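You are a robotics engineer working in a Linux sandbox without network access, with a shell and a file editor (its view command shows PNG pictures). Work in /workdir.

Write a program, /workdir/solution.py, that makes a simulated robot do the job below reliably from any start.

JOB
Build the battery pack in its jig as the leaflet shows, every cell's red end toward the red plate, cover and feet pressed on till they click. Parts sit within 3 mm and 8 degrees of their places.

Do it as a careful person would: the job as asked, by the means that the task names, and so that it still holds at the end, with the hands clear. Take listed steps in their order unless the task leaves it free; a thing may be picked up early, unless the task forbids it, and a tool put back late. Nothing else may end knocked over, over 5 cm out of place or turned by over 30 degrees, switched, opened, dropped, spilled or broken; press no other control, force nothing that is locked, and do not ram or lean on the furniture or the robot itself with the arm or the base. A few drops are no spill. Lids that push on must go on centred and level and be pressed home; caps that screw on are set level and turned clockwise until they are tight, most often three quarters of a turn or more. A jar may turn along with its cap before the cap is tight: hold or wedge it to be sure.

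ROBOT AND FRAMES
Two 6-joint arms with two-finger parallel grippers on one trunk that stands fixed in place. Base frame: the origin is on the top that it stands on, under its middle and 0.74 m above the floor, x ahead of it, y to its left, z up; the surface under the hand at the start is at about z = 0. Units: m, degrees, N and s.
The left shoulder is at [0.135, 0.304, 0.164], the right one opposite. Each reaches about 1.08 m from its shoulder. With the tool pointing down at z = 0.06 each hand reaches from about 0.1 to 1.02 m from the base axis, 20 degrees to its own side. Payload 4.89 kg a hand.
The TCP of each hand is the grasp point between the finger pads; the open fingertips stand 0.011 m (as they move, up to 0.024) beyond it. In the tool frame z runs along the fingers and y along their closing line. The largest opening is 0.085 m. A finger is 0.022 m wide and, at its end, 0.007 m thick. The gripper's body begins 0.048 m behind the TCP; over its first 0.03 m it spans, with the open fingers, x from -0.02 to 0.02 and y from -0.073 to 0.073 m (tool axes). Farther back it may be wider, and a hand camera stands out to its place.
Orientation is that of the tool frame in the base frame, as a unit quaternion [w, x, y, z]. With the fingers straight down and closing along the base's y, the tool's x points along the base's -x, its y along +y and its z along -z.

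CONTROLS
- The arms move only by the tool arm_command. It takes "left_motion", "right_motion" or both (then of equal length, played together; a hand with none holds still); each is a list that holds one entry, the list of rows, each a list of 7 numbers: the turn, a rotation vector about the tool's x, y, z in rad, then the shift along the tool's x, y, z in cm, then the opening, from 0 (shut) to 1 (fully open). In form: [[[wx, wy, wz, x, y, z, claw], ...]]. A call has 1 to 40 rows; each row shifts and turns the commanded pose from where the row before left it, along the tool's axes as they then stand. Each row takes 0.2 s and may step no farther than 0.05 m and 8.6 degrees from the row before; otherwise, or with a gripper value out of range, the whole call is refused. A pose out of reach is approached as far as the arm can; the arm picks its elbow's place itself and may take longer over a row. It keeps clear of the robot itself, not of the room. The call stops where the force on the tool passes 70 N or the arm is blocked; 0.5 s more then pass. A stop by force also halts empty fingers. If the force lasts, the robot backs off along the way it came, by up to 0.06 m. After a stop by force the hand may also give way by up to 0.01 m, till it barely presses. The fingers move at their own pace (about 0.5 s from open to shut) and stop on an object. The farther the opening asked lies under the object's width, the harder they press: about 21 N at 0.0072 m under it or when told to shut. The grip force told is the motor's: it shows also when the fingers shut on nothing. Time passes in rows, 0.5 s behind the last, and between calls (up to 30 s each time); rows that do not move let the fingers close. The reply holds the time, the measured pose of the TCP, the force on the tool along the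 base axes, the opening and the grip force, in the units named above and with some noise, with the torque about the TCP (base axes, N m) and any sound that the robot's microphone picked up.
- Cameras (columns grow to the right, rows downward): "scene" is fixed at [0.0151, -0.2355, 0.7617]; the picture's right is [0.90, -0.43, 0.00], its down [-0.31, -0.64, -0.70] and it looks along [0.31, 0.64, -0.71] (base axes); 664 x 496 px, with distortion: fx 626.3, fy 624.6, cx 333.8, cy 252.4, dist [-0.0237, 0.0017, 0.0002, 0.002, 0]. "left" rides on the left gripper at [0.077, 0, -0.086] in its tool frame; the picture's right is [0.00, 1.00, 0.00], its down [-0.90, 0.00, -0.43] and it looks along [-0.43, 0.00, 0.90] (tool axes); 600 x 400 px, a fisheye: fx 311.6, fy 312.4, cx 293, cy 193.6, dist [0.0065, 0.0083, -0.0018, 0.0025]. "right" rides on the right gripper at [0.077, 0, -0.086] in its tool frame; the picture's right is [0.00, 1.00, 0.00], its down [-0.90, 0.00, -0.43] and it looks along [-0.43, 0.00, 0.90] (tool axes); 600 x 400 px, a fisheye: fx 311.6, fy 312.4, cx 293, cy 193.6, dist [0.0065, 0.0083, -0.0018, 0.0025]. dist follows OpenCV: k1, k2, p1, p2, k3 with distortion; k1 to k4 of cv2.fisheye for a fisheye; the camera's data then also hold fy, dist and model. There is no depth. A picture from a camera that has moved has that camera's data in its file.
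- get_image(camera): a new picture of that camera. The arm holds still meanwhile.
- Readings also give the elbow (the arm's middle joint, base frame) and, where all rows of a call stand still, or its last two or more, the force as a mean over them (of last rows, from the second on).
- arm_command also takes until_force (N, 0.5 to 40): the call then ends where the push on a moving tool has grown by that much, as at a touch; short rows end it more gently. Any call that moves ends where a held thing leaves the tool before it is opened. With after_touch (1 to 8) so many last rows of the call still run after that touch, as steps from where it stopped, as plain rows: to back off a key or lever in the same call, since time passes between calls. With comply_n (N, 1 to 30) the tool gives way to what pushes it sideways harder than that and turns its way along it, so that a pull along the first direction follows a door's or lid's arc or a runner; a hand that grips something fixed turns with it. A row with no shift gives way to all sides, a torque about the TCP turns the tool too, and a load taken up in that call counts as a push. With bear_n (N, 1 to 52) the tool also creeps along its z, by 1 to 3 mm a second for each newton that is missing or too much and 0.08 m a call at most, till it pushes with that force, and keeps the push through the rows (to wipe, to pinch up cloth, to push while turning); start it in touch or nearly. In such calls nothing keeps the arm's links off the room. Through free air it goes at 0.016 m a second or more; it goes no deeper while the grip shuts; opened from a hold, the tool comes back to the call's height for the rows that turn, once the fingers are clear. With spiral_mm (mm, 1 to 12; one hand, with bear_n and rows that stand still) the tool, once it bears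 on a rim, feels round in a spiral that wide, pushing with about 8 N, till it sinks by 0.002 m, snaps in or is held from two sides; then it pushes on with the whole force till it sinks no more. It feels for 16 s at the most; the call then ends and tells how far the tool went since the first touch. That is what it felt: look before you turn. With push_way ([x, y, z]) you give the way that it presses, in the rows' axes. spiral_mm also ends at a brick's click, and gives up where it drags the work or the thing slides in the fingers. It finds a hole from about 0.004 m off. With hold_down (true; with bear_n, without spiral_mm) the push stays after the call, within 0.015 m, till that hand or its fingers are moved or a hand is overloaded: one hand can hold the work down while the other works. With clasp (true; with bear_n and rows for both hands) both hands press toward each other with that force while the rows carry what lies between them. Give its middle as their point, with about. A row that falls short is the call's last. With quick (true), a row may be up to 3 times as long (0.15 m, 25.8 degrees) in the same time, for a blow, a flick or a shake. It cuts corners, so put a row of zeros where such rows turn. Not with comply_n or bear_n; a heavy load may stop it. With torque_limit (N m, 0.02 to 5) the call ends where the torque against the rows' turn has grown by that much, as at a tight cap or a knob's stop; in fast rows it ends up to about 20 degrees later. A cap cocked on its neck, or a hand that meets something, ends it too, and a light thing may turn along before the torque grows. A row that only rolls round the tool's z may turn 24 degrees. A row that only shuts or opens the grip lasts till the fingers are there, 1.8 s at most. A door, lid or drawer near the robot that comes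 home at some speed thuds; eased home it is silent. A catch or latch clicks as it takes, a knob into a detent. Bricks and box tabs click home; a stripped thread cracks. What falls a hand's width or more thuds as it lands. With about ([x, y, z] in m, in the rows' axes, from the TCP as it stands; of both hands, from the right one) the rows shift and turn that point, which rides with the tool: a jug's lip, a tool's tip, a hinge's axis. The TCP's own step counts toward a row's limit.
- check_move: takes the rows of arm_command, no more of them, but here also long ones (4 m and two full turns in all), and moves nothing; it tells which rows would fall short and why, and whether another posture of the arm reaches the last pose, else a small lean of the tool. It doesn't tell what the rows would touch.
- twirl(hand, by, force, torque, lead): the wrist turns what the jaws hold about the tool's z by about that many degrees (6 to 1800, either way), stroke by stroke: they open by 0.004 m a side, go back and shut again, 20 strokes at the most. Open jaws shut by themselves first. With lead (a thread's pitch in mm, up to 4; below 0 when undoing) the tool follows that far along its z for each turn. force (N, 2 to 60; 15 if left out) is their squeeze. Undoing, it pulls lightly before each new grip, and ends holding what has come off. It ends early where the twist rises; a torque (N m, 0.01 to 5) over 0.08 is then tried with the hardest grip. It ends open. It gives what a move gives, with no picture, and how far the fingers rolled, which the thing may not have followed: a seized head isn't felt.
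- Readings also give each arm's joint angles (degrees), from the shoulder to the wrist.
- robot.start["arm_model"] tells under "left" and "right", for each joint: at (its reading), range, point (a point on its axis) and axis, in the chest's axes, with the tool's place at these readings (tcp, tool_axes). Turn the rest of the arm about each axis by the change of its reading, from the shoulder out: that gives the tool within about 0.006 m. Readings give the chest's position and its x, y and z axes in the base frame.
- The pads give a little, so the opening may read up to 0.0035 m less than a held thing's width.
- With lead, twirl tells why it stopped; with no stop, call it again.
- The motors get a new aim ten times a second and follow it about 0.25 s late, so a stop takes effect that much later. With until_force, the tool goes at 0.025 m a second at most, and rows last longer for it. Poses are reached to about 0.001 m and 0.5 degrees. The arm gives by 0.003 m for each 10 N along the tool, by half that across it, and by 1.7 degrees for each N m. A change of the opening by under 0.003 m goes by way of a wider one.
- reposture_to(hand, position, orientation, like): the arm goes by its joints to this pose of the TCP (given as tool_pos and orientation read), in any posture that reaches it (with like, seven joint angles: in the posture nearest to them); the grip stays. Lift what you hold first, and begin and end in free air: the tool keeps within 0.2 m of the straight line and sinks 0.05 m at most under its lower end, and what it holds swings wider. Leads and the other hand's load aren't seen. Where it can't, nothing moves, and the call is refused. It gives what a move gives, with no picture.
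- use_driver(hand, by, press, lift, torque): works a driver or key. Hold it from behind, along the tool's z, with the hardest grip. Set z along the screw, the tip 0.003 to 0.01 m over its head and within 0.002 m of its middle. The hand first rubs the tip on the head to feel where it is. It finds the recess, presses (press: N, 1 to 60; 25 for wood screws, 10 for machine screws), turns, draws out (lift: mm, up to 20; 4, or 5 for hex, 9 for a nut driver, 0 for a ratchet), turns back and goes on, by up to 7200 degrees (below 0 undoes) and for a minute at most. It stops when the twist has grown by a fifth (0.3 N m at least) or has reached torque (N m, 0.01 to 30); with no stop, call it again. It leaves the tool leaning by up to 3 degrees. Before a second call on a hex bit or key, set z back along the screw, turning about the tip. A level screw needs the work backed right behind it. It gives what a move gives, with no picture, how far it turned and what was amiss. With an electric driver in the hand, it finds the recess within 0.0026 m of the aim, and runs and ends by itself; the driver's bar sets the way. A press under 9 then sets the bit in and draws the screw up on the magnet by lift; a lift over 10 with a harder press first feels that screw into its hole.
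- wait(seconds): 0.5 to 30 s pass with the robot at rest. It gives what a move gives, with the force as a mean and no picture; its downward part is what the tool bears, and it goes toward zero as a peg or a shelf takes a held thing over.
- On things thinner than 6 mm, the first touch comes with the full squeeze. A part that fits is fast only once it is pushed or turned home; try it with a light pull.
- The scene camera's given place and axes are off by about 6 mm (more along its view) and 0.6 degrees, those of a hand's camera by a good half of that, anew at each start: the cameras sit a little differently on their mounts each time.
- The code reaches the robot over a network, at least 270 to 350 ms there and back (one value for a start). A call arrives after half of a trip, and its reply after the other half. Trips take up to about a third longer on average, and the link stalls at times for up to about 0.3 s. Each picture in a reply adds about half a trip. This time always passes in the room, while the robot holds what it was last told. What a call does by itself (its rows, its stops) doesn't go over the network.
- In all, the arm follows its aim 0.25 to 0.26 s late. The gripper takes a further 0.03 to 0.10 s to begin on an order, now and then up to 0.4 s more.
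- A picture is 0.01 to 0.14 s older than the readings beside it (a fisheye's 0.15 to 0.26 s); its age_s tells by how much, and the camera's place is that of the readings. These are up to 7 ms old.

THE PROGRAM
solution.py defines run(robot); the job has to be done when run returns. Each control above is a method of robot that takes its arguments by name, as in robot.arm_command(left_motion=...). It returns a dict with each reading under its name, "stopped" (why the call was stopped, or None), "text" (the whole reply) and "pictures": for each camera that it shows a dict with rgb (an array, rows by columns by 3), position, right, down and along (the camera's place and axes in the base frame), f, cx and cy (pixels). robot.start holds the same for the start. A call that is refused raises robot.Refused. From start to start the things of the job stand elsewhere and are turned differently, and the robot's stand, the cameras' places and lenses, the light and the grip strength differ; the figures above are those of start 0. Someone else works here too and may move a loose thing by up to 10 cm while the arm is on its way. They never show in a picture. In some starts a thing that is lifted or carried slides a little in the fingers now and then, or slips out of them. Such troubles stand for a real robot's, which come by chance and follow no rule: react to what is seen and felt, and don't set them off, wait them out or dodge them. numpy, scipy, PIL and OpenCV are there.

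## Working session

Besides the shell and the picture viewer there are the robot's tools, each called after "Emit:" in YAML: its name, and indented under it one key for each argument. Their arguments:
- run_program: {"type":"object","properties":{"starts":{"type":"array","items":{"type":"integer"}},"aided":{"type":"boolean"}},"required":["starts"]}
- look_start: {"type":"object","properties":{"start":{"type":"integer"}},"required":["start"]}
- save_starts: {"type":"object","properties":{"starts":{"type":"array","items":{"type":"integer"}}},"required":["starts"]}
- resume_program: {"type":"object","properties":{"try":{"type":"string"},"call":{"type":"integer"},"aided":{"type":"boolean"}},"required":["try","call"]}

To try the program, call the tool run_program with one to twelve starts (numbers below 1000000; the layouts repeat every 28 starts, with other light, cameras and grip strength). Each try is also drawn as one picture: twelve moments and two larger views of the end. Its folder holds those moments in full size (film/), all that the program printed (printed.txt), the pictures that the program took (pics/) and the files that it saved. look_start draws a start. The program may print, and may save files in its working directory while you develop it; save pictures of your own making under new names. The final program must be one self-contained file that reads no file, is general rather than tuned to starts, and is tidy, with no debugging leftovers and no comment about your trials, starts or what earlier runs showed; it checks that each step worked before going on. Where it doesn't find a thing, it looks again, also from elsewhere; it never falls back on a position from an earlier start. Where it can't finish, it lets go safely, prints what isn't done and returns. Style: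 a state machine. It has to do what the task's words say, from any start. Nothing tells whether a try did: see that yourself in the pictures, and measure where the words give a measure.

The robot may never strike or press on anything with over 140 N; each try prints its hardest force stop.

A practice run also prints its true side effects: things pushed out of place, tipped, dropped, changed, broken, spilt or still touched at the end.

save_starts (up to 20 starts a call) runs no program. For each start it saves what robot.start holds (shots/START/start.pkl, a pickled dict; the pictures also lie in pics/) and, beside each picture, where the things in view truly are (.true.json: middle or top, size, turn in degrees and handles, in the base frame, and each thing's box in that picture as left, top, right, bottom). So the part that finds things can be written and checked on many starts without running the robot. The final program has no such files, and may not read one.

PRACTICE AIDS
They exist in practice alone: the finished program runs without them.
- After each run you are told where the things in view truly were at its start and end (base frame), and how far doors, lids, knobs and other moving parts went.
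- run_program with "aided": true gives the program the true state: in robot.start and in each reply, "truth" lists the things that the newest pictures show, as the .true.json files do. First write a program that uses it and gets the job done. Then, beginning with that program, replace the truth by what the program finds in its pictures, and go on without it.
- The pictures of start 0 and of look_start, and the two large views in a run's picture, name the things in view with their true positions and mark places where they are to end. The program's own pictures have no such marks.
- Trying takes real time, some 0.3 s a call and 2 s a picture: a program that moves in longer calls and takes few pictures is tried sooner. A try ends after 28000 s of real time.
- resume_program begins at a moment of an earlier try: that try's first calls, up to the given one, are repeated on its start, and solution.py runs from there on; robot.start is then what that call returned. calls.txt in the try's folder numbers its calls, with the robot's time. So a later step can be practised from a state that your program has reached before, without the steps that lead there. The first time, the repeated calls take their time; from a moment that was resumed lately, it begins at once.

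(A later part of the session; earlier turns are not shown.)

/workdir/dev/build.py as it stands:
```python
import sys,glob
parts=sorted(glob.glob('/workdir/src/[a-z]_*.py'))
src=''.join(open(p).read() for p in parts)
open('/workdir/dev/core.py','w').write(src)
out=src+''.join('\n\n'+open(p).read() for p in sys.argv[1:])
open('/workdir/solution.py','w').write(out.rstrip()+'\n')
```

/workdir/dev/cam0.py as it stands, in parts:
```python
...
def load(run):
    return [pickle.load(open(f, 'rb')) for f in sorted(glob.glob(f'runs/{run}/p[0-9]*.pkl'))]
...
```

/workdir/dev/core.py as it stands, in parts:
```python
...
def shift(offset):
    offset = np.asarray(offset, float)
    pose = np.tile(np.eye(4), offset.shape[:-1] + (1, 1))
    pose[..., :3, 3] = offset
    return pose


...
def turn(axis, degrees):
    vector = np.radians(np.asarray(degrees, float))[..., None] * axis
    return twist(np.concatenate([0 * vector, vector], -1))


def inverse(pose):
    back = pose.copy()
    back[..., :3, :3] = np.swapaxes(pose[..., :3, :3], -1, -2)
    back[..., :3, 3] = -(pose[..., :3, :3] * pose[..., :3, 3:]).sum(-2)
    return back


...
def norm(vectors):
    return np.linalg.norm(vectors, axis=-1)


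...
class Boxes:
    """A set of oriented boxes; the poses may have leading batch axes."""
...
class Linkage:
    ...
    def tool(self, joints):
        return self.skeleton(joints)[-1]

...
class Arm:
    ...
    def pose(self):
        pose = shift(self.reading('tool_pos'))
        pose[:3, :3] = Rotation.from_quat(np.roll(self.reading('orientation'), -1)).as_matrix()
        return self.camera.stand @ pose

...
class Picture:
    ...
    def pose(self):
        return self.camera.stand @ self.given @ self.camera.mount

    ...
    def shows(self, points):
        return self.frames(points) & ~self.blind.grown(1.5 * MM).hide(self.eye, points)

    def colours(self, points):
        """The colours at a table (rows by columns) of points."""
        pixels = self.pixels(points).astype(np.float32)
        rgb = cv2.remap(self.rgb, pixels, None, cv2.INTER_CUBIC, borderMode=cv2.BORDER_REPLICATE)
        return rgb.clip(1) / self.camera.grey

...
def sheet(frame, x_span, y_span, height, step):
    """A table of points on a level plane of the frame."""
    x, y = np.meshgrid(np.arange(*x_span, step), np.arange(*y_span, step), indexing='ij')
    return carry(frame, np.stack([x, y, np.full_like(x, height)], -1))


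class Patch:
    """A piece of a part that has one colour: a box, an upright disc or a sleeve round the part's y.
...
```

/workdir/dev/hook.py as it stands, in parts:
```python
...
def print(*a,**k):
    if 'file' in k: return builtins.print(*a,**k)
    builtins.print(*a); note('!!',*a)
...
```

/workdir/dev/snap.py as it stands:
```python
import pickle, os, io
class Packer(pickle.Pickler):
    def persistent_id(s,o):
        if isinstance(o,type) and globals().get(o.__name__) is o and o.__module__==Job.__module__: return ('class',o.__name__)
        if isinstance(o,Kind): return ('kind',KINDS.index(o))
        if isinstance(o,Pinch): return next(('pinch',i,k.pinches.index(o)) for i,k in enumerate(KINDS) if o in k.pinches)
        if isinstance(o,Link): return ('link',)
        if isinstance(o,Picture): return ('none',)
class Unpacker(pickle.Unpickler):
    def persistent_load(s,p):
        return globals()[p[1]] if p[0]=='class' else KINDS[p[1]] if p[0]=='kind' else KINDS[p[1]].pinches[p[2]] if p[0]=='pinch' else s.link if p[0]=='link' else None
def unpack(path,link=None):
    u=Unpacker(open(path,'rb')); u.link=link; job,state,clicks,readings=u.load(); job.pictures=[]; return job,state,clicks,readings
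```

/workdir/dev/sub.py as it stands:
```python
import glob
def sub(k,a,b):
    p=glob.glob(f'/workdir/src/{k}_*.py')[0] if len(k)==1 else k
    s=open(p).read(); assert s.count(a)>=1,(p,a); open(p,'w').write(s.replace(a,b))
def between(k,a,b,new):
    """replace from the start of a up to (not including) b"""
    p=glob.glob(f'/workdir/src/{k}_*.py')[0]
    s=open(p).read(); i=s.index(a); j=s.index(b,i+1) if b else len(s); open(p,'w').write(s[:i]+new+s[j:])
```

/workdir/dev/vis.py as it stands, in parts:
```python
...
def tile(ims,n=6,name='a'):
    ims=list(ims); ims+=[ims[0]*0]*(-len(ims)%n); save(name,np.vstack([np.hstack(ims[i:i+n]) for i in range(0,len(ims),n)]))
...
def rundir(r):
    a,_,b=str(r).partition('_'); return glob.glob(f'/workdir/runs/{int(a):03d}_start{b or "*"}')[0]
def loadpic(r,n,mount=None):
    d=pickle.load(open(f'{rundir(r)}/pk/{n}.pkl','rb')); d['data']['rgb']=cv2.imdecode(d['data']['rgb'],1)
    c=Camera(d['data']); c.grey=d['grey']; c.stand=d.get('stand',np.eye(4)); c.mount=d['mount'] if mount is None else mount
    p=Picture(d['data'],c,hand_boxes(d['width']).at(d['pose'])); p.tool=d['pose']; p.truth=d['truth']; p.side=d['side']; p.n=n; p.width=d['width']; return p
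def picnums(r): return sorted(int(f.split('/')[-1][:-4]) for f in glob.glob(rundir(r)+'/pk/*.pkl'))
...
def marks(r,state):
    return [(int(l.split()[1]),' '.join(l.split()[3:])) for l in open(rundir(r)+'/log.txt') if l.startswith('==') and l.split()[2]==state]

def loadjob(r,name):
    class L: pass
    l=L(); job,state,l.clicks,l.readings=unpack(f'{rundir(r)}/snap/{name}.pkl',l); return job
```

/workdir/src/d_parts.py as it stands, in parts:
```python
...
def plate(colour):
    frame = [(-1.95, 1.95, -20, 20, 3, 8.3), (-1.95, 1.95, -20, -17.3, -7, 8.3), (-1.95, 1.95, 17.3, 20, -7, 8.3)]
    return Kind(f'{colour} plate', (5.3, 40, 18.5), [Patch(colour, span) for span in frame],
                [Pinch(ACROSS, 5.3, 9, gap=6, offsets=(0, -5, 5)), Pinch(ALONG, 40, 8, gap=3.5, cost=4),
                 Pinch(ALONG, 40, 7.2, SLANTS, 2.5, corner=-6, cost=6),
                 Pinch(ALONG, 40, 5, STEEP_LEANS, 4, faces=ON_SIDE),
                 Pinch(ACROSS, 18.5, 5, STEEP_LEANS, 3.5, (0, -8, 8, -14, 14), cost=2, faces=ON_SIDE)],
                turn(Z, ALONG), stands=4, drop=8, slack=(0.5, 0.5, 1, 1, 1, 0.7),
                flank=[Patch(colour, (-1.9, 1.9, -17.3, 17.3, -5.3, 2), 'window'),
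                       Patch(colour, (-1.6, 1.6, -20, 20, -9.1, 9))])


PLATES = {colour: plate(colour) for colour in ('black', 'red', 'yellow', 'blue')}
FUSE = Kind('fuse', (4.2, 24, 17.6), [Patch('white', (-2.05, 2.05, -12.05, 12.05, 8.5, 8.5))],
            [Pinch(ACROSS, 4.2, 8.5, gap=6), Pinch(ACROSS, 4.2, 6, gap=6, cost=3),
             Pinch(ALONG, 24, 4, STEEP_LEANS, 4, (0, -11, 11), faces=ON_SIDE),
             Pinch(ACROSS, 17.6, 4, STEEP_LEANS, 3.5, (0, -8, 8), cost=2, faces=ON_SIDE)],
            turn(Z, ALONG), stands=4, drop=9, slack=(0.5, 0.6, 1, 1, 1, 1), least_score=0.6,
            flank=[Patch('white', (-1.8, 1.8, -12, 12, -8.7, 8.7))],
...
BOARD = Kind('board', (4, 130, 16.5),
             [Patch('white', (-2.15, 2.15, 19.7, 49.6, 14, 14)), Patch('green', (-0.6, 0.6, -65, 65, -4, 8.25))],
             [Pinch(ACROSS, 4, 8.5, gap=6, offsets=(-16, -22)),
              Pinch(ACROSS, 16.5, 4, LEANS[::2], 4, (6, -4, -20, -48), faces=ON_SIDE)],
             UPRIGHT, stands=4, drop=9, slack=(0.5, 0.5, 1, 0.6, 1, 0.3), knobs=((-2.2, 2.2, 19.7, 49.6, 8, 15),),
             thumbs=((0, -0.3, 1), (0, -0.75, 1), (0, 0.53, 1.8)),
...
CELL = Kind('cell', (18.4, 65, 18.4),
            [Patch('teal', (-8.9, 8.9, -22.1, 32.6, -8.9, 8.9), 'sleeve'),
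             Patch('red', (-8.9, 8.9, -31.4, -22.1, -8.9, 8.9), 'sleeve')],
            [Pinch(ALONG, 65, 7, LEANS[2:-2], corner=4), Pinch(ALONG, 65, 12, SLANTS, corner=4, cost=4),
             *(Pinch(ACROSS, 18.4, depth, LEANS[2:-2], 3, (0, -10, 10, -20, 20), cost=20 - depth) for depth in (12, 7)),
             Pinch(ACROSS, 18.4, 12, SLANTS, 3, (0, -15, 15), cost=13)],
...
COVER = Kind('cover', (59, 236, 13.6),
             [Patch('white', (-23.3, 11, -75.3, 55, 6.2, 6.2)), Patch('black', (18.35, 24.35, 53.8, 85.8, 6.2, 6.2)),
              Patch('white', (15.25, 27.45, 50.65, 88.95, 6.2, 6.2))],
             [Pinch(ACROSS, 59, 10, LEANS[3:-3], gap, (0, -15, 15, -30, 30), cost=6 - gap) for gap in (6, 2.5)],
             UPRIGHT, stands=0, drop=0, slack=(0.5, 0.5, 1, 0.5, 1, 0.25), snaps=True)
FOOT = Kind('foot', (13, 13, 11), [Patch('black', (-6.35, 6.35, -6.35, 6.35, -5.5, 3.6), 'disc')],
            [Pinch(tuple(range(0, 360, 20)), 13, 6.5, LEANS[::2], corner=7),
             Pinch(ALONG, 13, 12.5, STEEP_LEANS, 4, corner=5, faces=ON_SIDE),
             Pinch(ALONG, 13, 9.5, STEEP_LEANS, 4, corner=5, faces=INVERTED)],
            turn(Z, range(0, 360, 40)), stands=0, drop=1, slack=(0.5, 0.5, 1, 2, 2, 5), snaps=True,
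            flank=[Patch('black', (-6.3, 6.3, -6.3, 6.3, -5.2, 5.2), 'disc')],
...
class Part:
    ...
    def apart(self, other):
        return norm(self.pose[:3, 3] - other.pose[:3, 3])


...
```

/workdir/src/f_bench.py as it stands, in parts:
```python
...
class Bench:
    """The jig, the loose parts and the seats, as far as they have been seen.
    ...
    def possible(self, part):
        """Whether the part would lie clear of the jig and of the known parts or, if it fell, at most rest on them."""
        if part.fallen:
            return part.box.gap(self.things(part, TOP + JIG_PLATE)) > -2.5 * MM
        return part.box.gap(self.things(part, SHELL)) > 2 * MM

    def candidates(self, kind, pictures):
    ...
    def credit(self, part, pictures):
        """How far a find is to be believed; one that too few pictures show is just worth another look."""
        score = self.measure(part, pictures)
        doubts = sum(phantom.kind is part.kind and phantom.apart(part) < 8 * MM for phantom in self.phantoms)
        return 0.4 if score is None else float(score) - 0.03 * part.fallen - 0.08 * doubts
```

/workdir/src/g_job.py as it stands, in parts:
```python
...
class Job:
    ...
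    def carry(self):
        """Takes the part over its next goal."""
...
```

View /workdir/view/a.png

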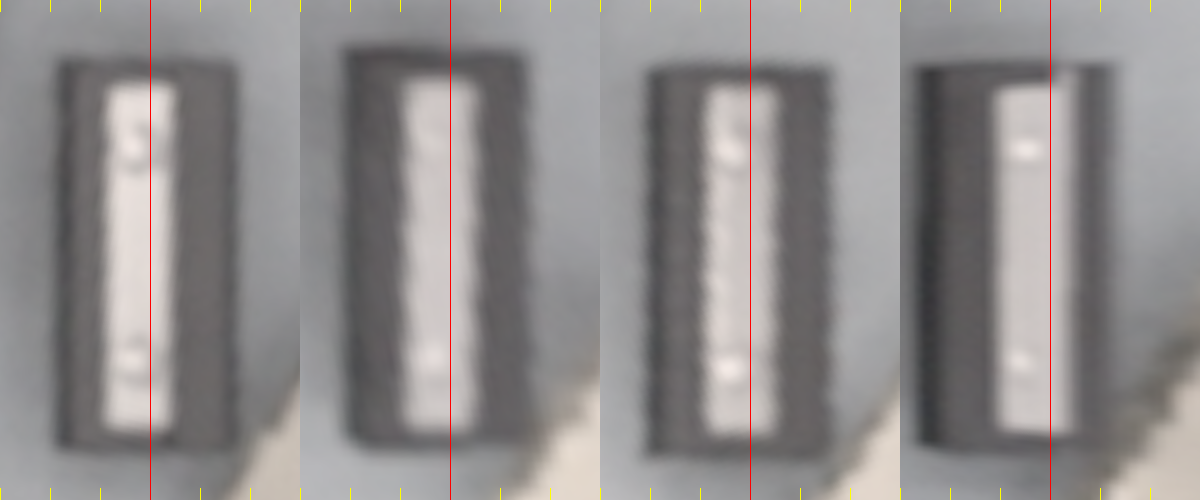

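```bash
cd /workdir/dev; python3 - <<'E'
from vis import *
ims=[]
def face(p,pose,txt):
    s=np.sign(carry(inverse(pose),p.eye)[0]); z,y=np.meshgrid(np.arange(0.015,-0.015,-0.0001),np.arange(-0.025,0.025,0.0001),indexing='ij')
    im=(255*np.clip(p.colours(carry(pose,np.stack([0*y+s*0.002,y,z],-1)))*0.55,0,1)**0.6).astype(np.uint8)
    for k in range(0,300,50): im[k,:12]=(255,255,0); im[k,-12:]=(255,255,0)
    cv2.putText(im,txt+str((carry(inverse(pose),p.eye)*1000).round()),(20,14),0,0.45,(255,255,0)); return im
for r in (31,'26_22','26_15','28_28','28_36'):
  for n,_ in marks(r,'INSERT')[:4]:
    j=loadjob(r,f'{n}_INSERT')
    if j.hold.pinch.width==40 and len(ims)<9:
        p=loadpic(r,n+1); ims.append(face(p,p.tool@inverse(j.hold.grip),f'{r} {j.part.kind.name}'))
tile(ims,3)
E
```

```text
(no output)
```

View /workdir/view/a.png

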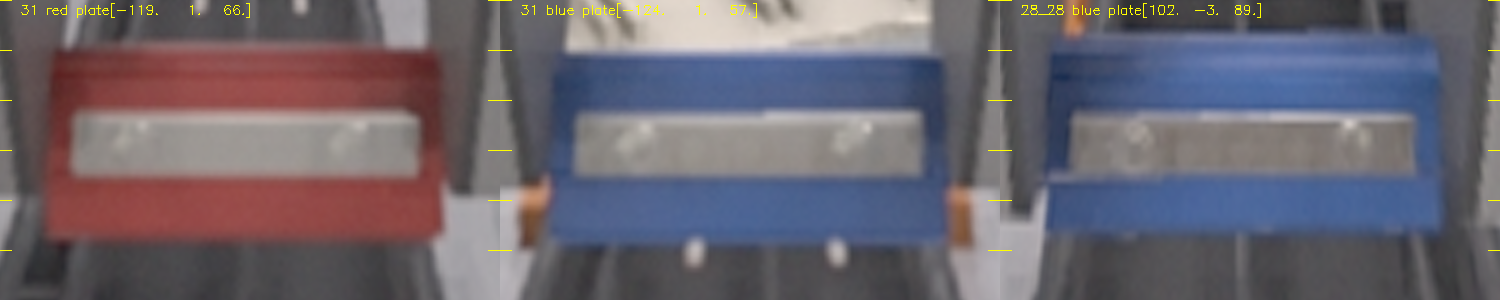

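```bash
cd /workdir/dev; python3 - <<'E'
from vis import *
import collections
out=collections.defaultdict(list)
for f in glob.glob('/workdir/runs/*/pk/*.pkl'):
    d=pickle.load(open(f,'rb'))
    for t in d.get('truth') or []:
        if t.get('tilt',0)>30 and any(k in t['name'] for k in ('contact plate','thermal','protection','pack foot','pack cover')):
            out[(f.split('/')[3],t['name'],tuple(t['centre']),t['tilt'],t['yaw'])].append(int(f.split('/')[-1][:-4]))
for k,v in sorted(out.items()): print(k,len(v),min(v))
E
```

```text
('016_start9', 'black contact plate', (0.361, 0.481, 0.007), 90, 15.0) 12 67
('016_start9', 'black contact plate', (0.361, 0.481, 0.007), 90, 17.0) 4 54
('016_start9', 'black contact plate', (0.362, 0.481, 0.007), 90, 16.0) 29 151
('019_start0', 'black contact plate', (0.256, 0.37, 0.003), 84, -87.0) 58 106
('019_start0', 'black contact plate', (0.256, 0.37, 0.003), 90, -87.0) 15 52
('019_start0', 'blue contact plate', (0.238, 0.383, 0.006), 82, -36.0) 58 106
('019_start0', 'pack foot', (0.363, 0.365, 0.007), 90, 62.0) 8 306
('019_start0', 'red contact plate', (0.233, 0.195, 0.028), 90, 8.0) 38 184
('019_start0', 'red contact plate', (0.236, 0.194, 0.022), 101, -68.0) 10 88
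('019_start0', 'red contact plate', (0.236, 0.194, 0.022), 101, -66.0) 15 126
('019_start0', 'red contact plate', (0.237, 0.195, 0.021), 104, 0.0) 5 70
('019_start0', 'white thermal fuse', (0.355, 0.415, 0.012), 90, -66.0) 48 144
('019_start0', 'yellow contact plate', (0.219, 0.161, 0.02), 166, -180.0) 18 265
('019_start0', 'yellow contact plate', (0.229, 0.176, 0.024), 71, -63.0) 10 126
('019_start0', 'yellow contact plate', (0.229, 0.176, 0.024), 72, -65.0) 5 88
('019_start0', 'yellow contact plate', (0.229, 0.176, 0.024), 72, -64.0) 5 106
('019_start0', 'yellow contact plate', (0.232, 0.158, 0.027), 128, 180.0) 15 205
('019_start0', 'yellow contact plate', (0.232, 0.173, 0.022), 72, -59.0) 5 166
('019_start0', 'yellow contact plate', (0.236, 0.158, 0.02), 94, -180.0) 5 184
('019_start13', 'blue contact plate', (0.314, 0.369, 0.003), 90, 102.0) 25 208
('019_start13', 'blue contact plate', (0.315, 0.369, 0.003), 90, 102.0) 9 306
('019_start13', 'blue contact plate', (0.316, 0.363, 0.003), 90, 88.0) 25 105
('019_start13', 'pack foot', (0.229, 0.124, 0.015), 90, -90.0) 4 324
('019_start13', 'pack foot', (0.299, 0.345, 0.007), 90, -171.0) 9 306
('019_start13', 'red contact plate', (0.326, 0.42, 0.007), 90, -11.0) 30 86
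('019_start13', 'red contact plate', (0.326, 0.42, 0.007), 90, -5.0) 5 66
('019_start13', 'red contact plate', (0.327, 0.42, 0.007), 90, -11.0) 34 208
('019_start13', 'white thermal fuse', (0.297, 0.318, 0.002), 90, -55.0) 29 228
('019_start13', 'white thermal fuse', (0.308, 0.292, 0.005), 80, 130.0) 15 144
('019_start13', 'white thermal fuse', (0.309, 0.294, 0.005), 78, 125.0) 5 208
('019_start13', 'yellow contact plate', (0.352, 0.36, 0.003), 90, -41.0) 25 105
('019_start13', 'yellow contact plate', (0.366, 0.375, 0.003), 90, -30.0) 34 208
('019_start9', 'black contact plate', (0.297, 0.37, 0.003), 90, 58.0) 25 115
('019_start9', 'black contact plate', (0.297, 0.37, 0.003), 90, 59.0) 34 211
('019_start9', 'black contact plate', (0.3, 0.374, 0.003), 90, 54.0) 15 56
('019_start9', 'blue contact plate', (0.299, 0.353, 0.006), 95, 55.0) 59 115
('019_start9', 'green protection board', (0.318, 0.229, 0.025), 87, -51.0) 5 231
('019_start9', 'green protection board', (0.348, 0.295, 0.01), 90, -11.0) 24 252
('019_start9', 'green protection board', (0.355, 0.244, 0.024), 90, -97.0) 10 133
('019_start9', 'green protection board', (0.359, 0.255, 0.025), 90, -98.0) 5 173
('019_start9', 'green protection board', (0.36, 0.25, 0.025), 90, -98.0) 5 211
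('019_start9', 'green protection board', (0.361, 0.25, 0.025), 90, -98.0) 5 192
('019_start9', 'pack foot', (0.225, 0.315, 0.015), 90, 0.0) 9 310
('019_start9', 'pack foot', (0.228, 0.124, 0.015), 90, -180.0) 4 328
('019_start9', 'yellow contact plate', (0.326, 0.39, 0.003), 90, 38.0) 64 94
('024_start16', 'pack foot', (0.418, 0.661, 0.008), 124, -65.0) 4 479
('024_start16', 'pack foot', (0.419, 0.612, 0.006), 90, -32.0) 4 683
('024_start16', 'pack foot', (0.419, 0.668, 0.007), 90, -60.0) 9 498
('024_start16', 'pack foot', (0.446, 0.62, 0.006), 90, -32.0) 4 713
('024_start16', 'pack foot', (0.461, 0.564, 0.007), 90, -63.0) 4 659
('024_start16', 'pack foot', (0.461, 0.605, 0.006), 90, -60.0) 4 586
('024_start16', 'pack foot', (0.465, 0.632, 0.007), 90, -60.0) 4 557
('024_start16', 'pack foot', (0.468, 0.636, 0.006), 90, -61.0) 4 609
('024_start16', 'pack foot', (0.472, 0.667, 0.007), 90, -62.0) 4 633
('028_start31', 'pack foot', (0.232, 0.123, 0.051), 176, 47.0) 1 536
('028_start31', 'pack foot', (0.482, 0.473, 0.006), 180, 13.0) 4 519
('031_start14', 'black contact plate', (0.236, 0.332, 0.023), 114, 90.0) 2 246
('031_start14', 'black contact plate', (0.236, 0.332, 0.023), 115, 90.0) 5 179
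('031_start14', 'black contact plate', (0.236, 0.333, 0.023), 117, 90.0) 6 134
('031_start14', 'black contact plate', (0.237, 0.33, 0.054), 174, 90.0) 1 104
('031_start14', 'black contact plate', (0.239, 0.327, 0.022), 99, 75.0) 20 385
('031_start14', 'black contact plate', (0.239, 0.328, 0.022), 99, 75.0) 9 331
('031_start14', 'black contact plate', (0.265, 0.378, 0.003), 90, -80.0) 4 74
('031_start14', 'green protection board', (0.381, 0.192, 0.009), 70, -88.0) 18 402
```

```bash
cd /workdir/dev; cat > m6.py <<'E'
from vis import *
cases=[('19_0','black',52,105),('19_9','black',56,114),('19_9','yellow',94,400),('19_13','yellow',105,207),('19_13','blue',208,305),('19_13','blue',105,207),('19_13','yellow',208,400),('31_14','black',74,85)]
ims=[]
for r,c,a,b in cases:
    rows=[]
    for n in picnums(r):
        if not a<=n<=b: continue
        p=loadpic(r,n); T=[t for t in p.truth if c+' contact' in t['name']]
        if not T: continue
        t=T[0]; F=shift([*t['centre'][:2],0])@turn(Z,t['yaw']+90); e=carry(inverse(F),p.eye)
        if norm(e)>0.3 or not p.shows(carry(F,Boxes.SIGNS*(0.02,0.012,0))).all(): continue
        pts=sheet(F,(-0.006,0.006),(-0.015,0.015),0.00265,0.0001)
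        rows.append((e[1]/e[2],(255*np.clip(p.colours(pts).mean(0)*0.55,0,1)**0.6).astype(np.uint8)))
    im=np.zeros((400,300,3),np.uint8)
    for s,row in rows:
        k=int(200+s*150); im[max(k-3,0):k+3]=row
    im[:,150]=(255,0,0); im[200,::4]=(255,255,0); cv2.putText(im,f'{r} {c} {len(rows)}',(2,14),0,0.45,(255,255,0)); ims.append(im)
tile(ims,4)
E
python3 m6.py
```

```text
(no output)
```

View /workdir/view/a.png

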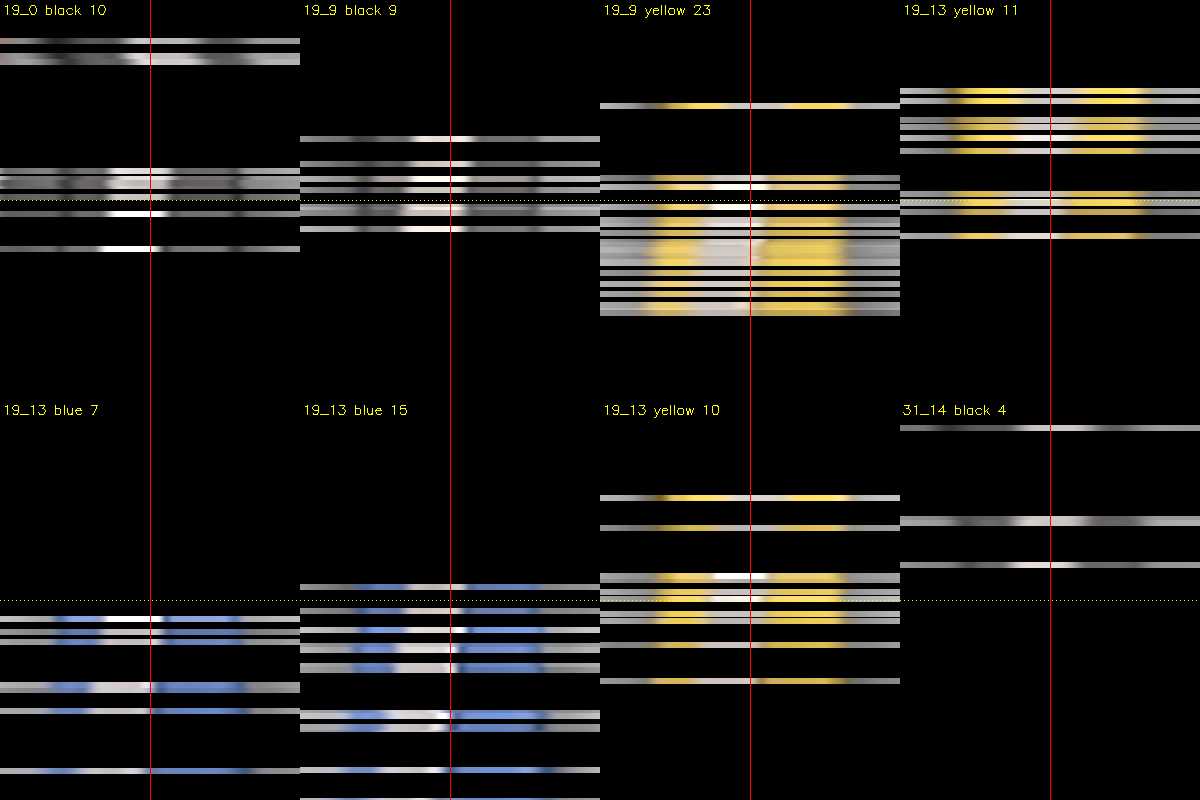

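```bash
cd /workdir/dev; python3 - <<'E'
from sub import *
sub('d',"""Patch(colour, (-1.9, 1.9, -17.3, 17.3, -5.3, 2), 'window'),
                       Patch(colour, (-1.6, 1.6, -20, 20, -9.1, 9))])""","""Patch(colour, (-2.2, 2.2, -17.3, 17.3, -1.9, 4.1), 'window'),
                       Patch(colour, (-0.9, 0.9, -19.8, 19.8, -9.2, 9.2))])""")
E
python3 build.py snap.py hook.py; cat > ev.py <<'E'
from vis import *
import collections
core.note=lambda *a:None
def kind_of(n):
    if 'contact plate' in n: return PLATES[n.split()[0]]
    return {'thermal':FUSE,'protection':BOARD,'pack foot':FOOT,'lithium':CELL,'pack cover':COVER}.get(next((k for k in ('thermal','protection','pack foot','lithium','pack cover') if k in n),None))
def cases(runs,want):
    out=collections.defaultdict(list)
    for r in runs:
        for n in picnums(r):
            for t in pickle.load(open(f'{rundir(r)}/pk/{n}.pkl','rb')).get('truth') or []:
                if t.get('tilt',0)>30 and want in t['name'] and kind_of(t['name']): out[(r,t['name'],tuple(t['centre']),t['tilt'],t['yaw'])].append(n)
    return out
if __name__=='__main__':
  for (r,name,c,tilt,yw),ns in cases(sys.argv[2:],sys.argv[1]).items():
    k=kind_of(name); c=np.array(c); pics=[loadpic(r,n) for n in ns]; pics=[p for p in pics if norm(p.eye-c)<0.28 and p.shows(c+Boxes.SIGNS*k.half.max()*(0.7,0.7,0)).all()]
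    o=[]
    for i in range(0,min(len(pics)-2,6),3):
        b=Bench(); b.jig=shift([0.24,0.42 if int(str(r).split('_')[1])%28 in (12,15,16,20,22) else 0.22,0]); b.upset={k}
        for s in b.seats:
            if s.kind is not k: s.part=Part(s.kind,shift([5,5,0]))
        b.stretch=lambda *a:tuple((x-0.07,x+0.07) for x in (c-b.jig[:3,3])[:2])
        sc={p:b.credit(p,pics[i:i+3]) for p in b.candidates(k,pics[i:i+3])}
        rank=sorted([p for p in sc if b.possible(p)],key=lambda p:-sc[p])
        if not rank: o.append('none'); continue
        p=rank[0]; top=p.pose[:3,2]; rival=[sc[q] for q in rank if q.pose[:3,2]@top<0 and q.apart(p)<0.008]
        o.append(f"{sc[p]:.2f}/{max(rival,default=0):.2f} e{norm(p.pose[:3,3]-c)*1000:.0f} t{np.degrees(np.arccos(top[2])):.0f} y{(np.degrees(np.arctan2(top[1],top[0]))-yw+180)%360-180:.0f}")
    if o: print(r,name[:10],c,tilt,'|',' | '.join(o),flush=True)
E
python3 ev.py 'contact plate' 19_0 16_9 31_14 > ev1.txt & python3 ev.py 'contact plate' 19_9 19_13 > ev2.txt; wait; cat ev1.txt ev2.txt
```

```text
19_0 black cont [0.256 0.37  0.003] 90 | 0.83/0.00 e1 t90 y-0 | 0.81/0.62 e1 t90 y-0
19_0 red contac [0.237 0.195 0.021] 104 | 0.87/0.00 e0 t104 y-63
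19_0 yellow con [0.229 0.176 0.024] 72 | 0.93/0.85 e1 t71 y166
19_0 red contac [0.236 0.194 0.022] 101 | 0.73/0.63 e1 t106 y9
19_0 black cont [0.256 0.37  0.003] 84 | 0.74/0.57 e1 t90 y-0 | 0.69/0.65 e1 t90 y-1
19_0 blue conta [0.238 0.383 0.006] 82 | 0.94/0.79 e1 t81 y-40 | 0.89/0.64 e0 t82 y-40
19_0 red contac [0.236 0.194 0.022] 101 | 0.77/0.53 e1 t101 y6 | 0.76/0.51 e2 t100 y6
19_0 yellow con [0.236 0.158 0.02 ] 94 | 0.94/0.73 e1 t93 y127
19_0 red contac [0.233 0.195 0.028] 90 | 0.62/0.00 e8 t9 y-86 | 0.44/0.13 e8 t12 y89
19_0 yellow con [0.232 0.158 0.027] 128 | 0.61/0.54 e1 t129 y135 | 0.56/0.46 e2 t53 y-36
19_0 yellow con [0.219 0.161 0.02 ] 166 | 0.33/0.18 e9 t57 y-2 | 0.72/0.00 e4 t21 y-165
16_9 black cont [0.361 0.481 0.007] 90 | 0.88/0.72 e1 t90 y178
16_9 black cont [0.361 0.481 0.007] 90 | 0.81/0.48 e1 t90 y180
31_14 black cont [0.265 0.378 0.003] 90 | 0.92/0.00 e1 t90 y-0
31_14 black cont [0.236 0.333 0.023] 117 | 0.40/0.00 e80 t0 y-90
31_14 black cont [0.236 0.332 0.023] 115 | 0.49/0.45 e1 t112 y-175
31_14 black cont [0.239 0.328 0.022] 99 | 0.40/0.40 e74 t90 y-75 | 0.42/0.40 e66 t127 y105
31_14 black cont [0.239 0.327 0.022] 99 | 0.58/0.55 e1 t98 y-148
19_9 black cont [0.3   0.374 0.003] 90 | 0.90/0.61 e1 t90 y0 | 0.73/0.00 e1 t90 y0
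19_9 yellow con [0.326 0.39  0.003] 90 | 0.93/0.72 e1 t90 y-0 | 0.89/0.00 e1 t90 y-0
19_9 black cont [0.297 0.37  0.003] 90 | 0.64/0.43 e0 t90 y-4 | 0.54/0.37 e0 t90 y-3
19_9 blue conta [0.299 0.353 0.006] 95 | 0.90/0.74 e1 t90 y123 | 0.92/0.63 e1 t95 y122
19_9 black cont [0.297 0.37  0.003] 90 | 0.61/0.41 e0 t90 y-4 | 0.62/0.40 e0 t90 y-4
19_13 red contac [0.326 0.42  0.007] 90 | 0.86/0.69 e1 t90 y-12
19_13 red contac [0.326 0.42  0.007] 90 | 0.87/0.76 e1 t90 y-6 | 0.86/0.00 e1 t90 y-6
19_13 blue conta [0.316 0.363 0.003] 90 | 0.93/0.67 e1 t90 y0 | 0.68/0.50 e2 t87 y-180
19_13 yellow con [0.352 0.36  0.003] 90 | 0.91/0.00 e1 t90 y7 | 0.87/0.65 e1 t90 y7
19_13 blue conta [0.314 0.369 0.003] 90 | 0.90/0.70 e1 t90 y0 | 0.83/0.64 e1 t90 y1
19_13 yellow con [0.366 0.375 0.003] 90 | 0.89/0.74 e1 t90 y1 | 0.68/0.00 e1 t90 y1
19_13 red contac [0.327 0.42  0.007] 90 | 0.83/0.69 e1 t90 y-6 | 0.85/0.62 e1 t90 y-6
19_13 blue conta [0.315 0.369 0.003] 90 | 0.93/0.72 e0 t90 y0
```

```bash
cd /workdir; grep '^==' runs/031_start14/log.txt | awk '{c=$NF; d=c-p; if(d>4) print prev, d; p=c; prev=$2" "$3} END{print "total",c}' | tr '\n' ';'; ls -l --time-style=full-iso runs/031_start14/pk/5.pkl runs/031_start14/out.txt runs/031_start14/film.png runs/031_start14/pk/385.pkl runs/031_start14/pk/134.pkl| awk '{print $7,$9}'; nproc
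```

```text
34 SEARCH 13;71 SEARCH 7;140 SEARCH 7;198 SEARCH 7;328 SEARCH 7;347 SEARCH 8;399 SEARCH 14;408 SEARCH 14;417 SEARCH 14;426 SEARCH 16;435 SEARCH 15;444 SEARCH 15;total 173;00:00:00.000000000 runs/031_start14/film.png
06:55:16.861600909 runs/031_start14/out.txt
06:44:06.407184580 runs/031_start14/pk/134.pkl
06:51:32.018534292 runs/031_start14/pk/385.pkl
06:39:48.242636215 runs/031_start14/pk/5.pkl
2
```

```bash
cd /workdir; ls; ls dev src; wc -l src/*.py; cat dev/x.py; cat dev/drop.py
```

```text
dev
pics
runs
shots
solution.py
src
start0
view
dev:
a1.py
a2.py
a3.py
a4.py
a5.py
a6.py
a7.py
a8.py
a9.py
b1.py
base0.py
build.py
cal006.npy
cam0.py
core.py
drop.py
drops.py
e.py
e1.py
ev.py
ev1.txt
ev2.txt
fake.py
hook.py
kin0.py
kinbot.py
m1.py
m1a.txt
m1b.txt
m2.py
m3.py
m4.py
m5.py
m6.py
p1.py
p2.py
p3.py
p4.py
p5.py
p6.py
snap.py
src_v1
src_v2
sub.py
t1.py
t10.py
t11.py
t12.py
t13.py
t14.py
t2.py
t3.py
t4.py
t5.py
t6.py
t7.py
t8.py
t9.py
u1.py
u2.py
u3.py
u4.py
u4a.txt
u4b.txt
u5.py
v1.py
v2.py
v3.py
v4.py
v5.py
vis.py
w1.py
w2.py
w3.py
w4.py
w5.py
w6.py
w7.py
x.py
y1.py
y2.py
y3.py
y4.py
z1.py

src:
a_geometry.py
b_arm.py
c_vision.py
d_parts.py
e_planner.py
f_bench.py
g_job.py
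  154 src/a_geometry.py
  215 src/b_arm.py
  233 src/c_vision.py
  308 src/d_parts.py
  252 src/e_planner.py
  139 src/f_bench.py
  464 src/g_job.py
 1765 total
TIMES=lambda seat:1
SEED=1
# practice harness: opens the fingers once per part, to exercise the recovery
_rng=np.random.default_rng(globals().get('SEED',int(time.time())%100000)); _count={}; _armed=[None]; _state=[None]
def meddle(job,state):
    _state[0]=state; seat=job.seat
    if job.setbacks>=globals().get('GIVE_UP',7): note('HARNESS gives up'); return State.FINISH
    if state is State.GRASP and job.goals==[seat] and _count.get(seat.name,0)<TIMES(seat):
        _count[seat.name]=_count.get(seat.name,0)+1; _armed[0]=State.GRASP if _rng.random()<globals().get('LIFT',0.35) else State.CARRY
        job.setbacks=0
    if state is State.PLAN and job.link.robot.truth and _state[1:]:
        _state.pop(); name=_state.pop()
        note('  FOUND',[(p.pose[:3,3].round(3).tolist(),round(p.pose[2,2],2),true_near(job,p.pose,0.012)) for p in job.bench.parts if p.kind.name==name and p.fallen])
    if state is State.SEARCH and job.bench.upset and not _state[1:]: _state.extend([list(job.bench.upset)[0].name,0])
_follow=Arm.follow
def _fol(self,poses,rest=2):
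    if self.load is None or _armed[0] is not _state[0]: return _follow(self,poses,rest)
    poses=(list(poses)+[poses[-1]]*rest)[:36]
    k=len(poses)-1 if _armed[0] is State.GRASP else int(_rng.integers(0,len(poses)-1)); _armed[0]=None
    note('DROP',_state[0].name,k,len(poses),poses[k][:3,3].round(3))
    poses=(poses+[poses[-1]]*3)[:k+3]; rows=self.rows(poses); c=float(np.interp(self.width+0.008,*CLAW_WIDTHS))
    for r in rows[k:]: r[6]=c
    rep=self.link.call('arm_command',**{f'{self.side}_motion':[rows]}); self.aim=self.pose if rep['stopped'] else poses[-1]
    self.play([self.aim],2,free=False)
    raise Trouble('harness drop')
Arm.follow=_fol
```

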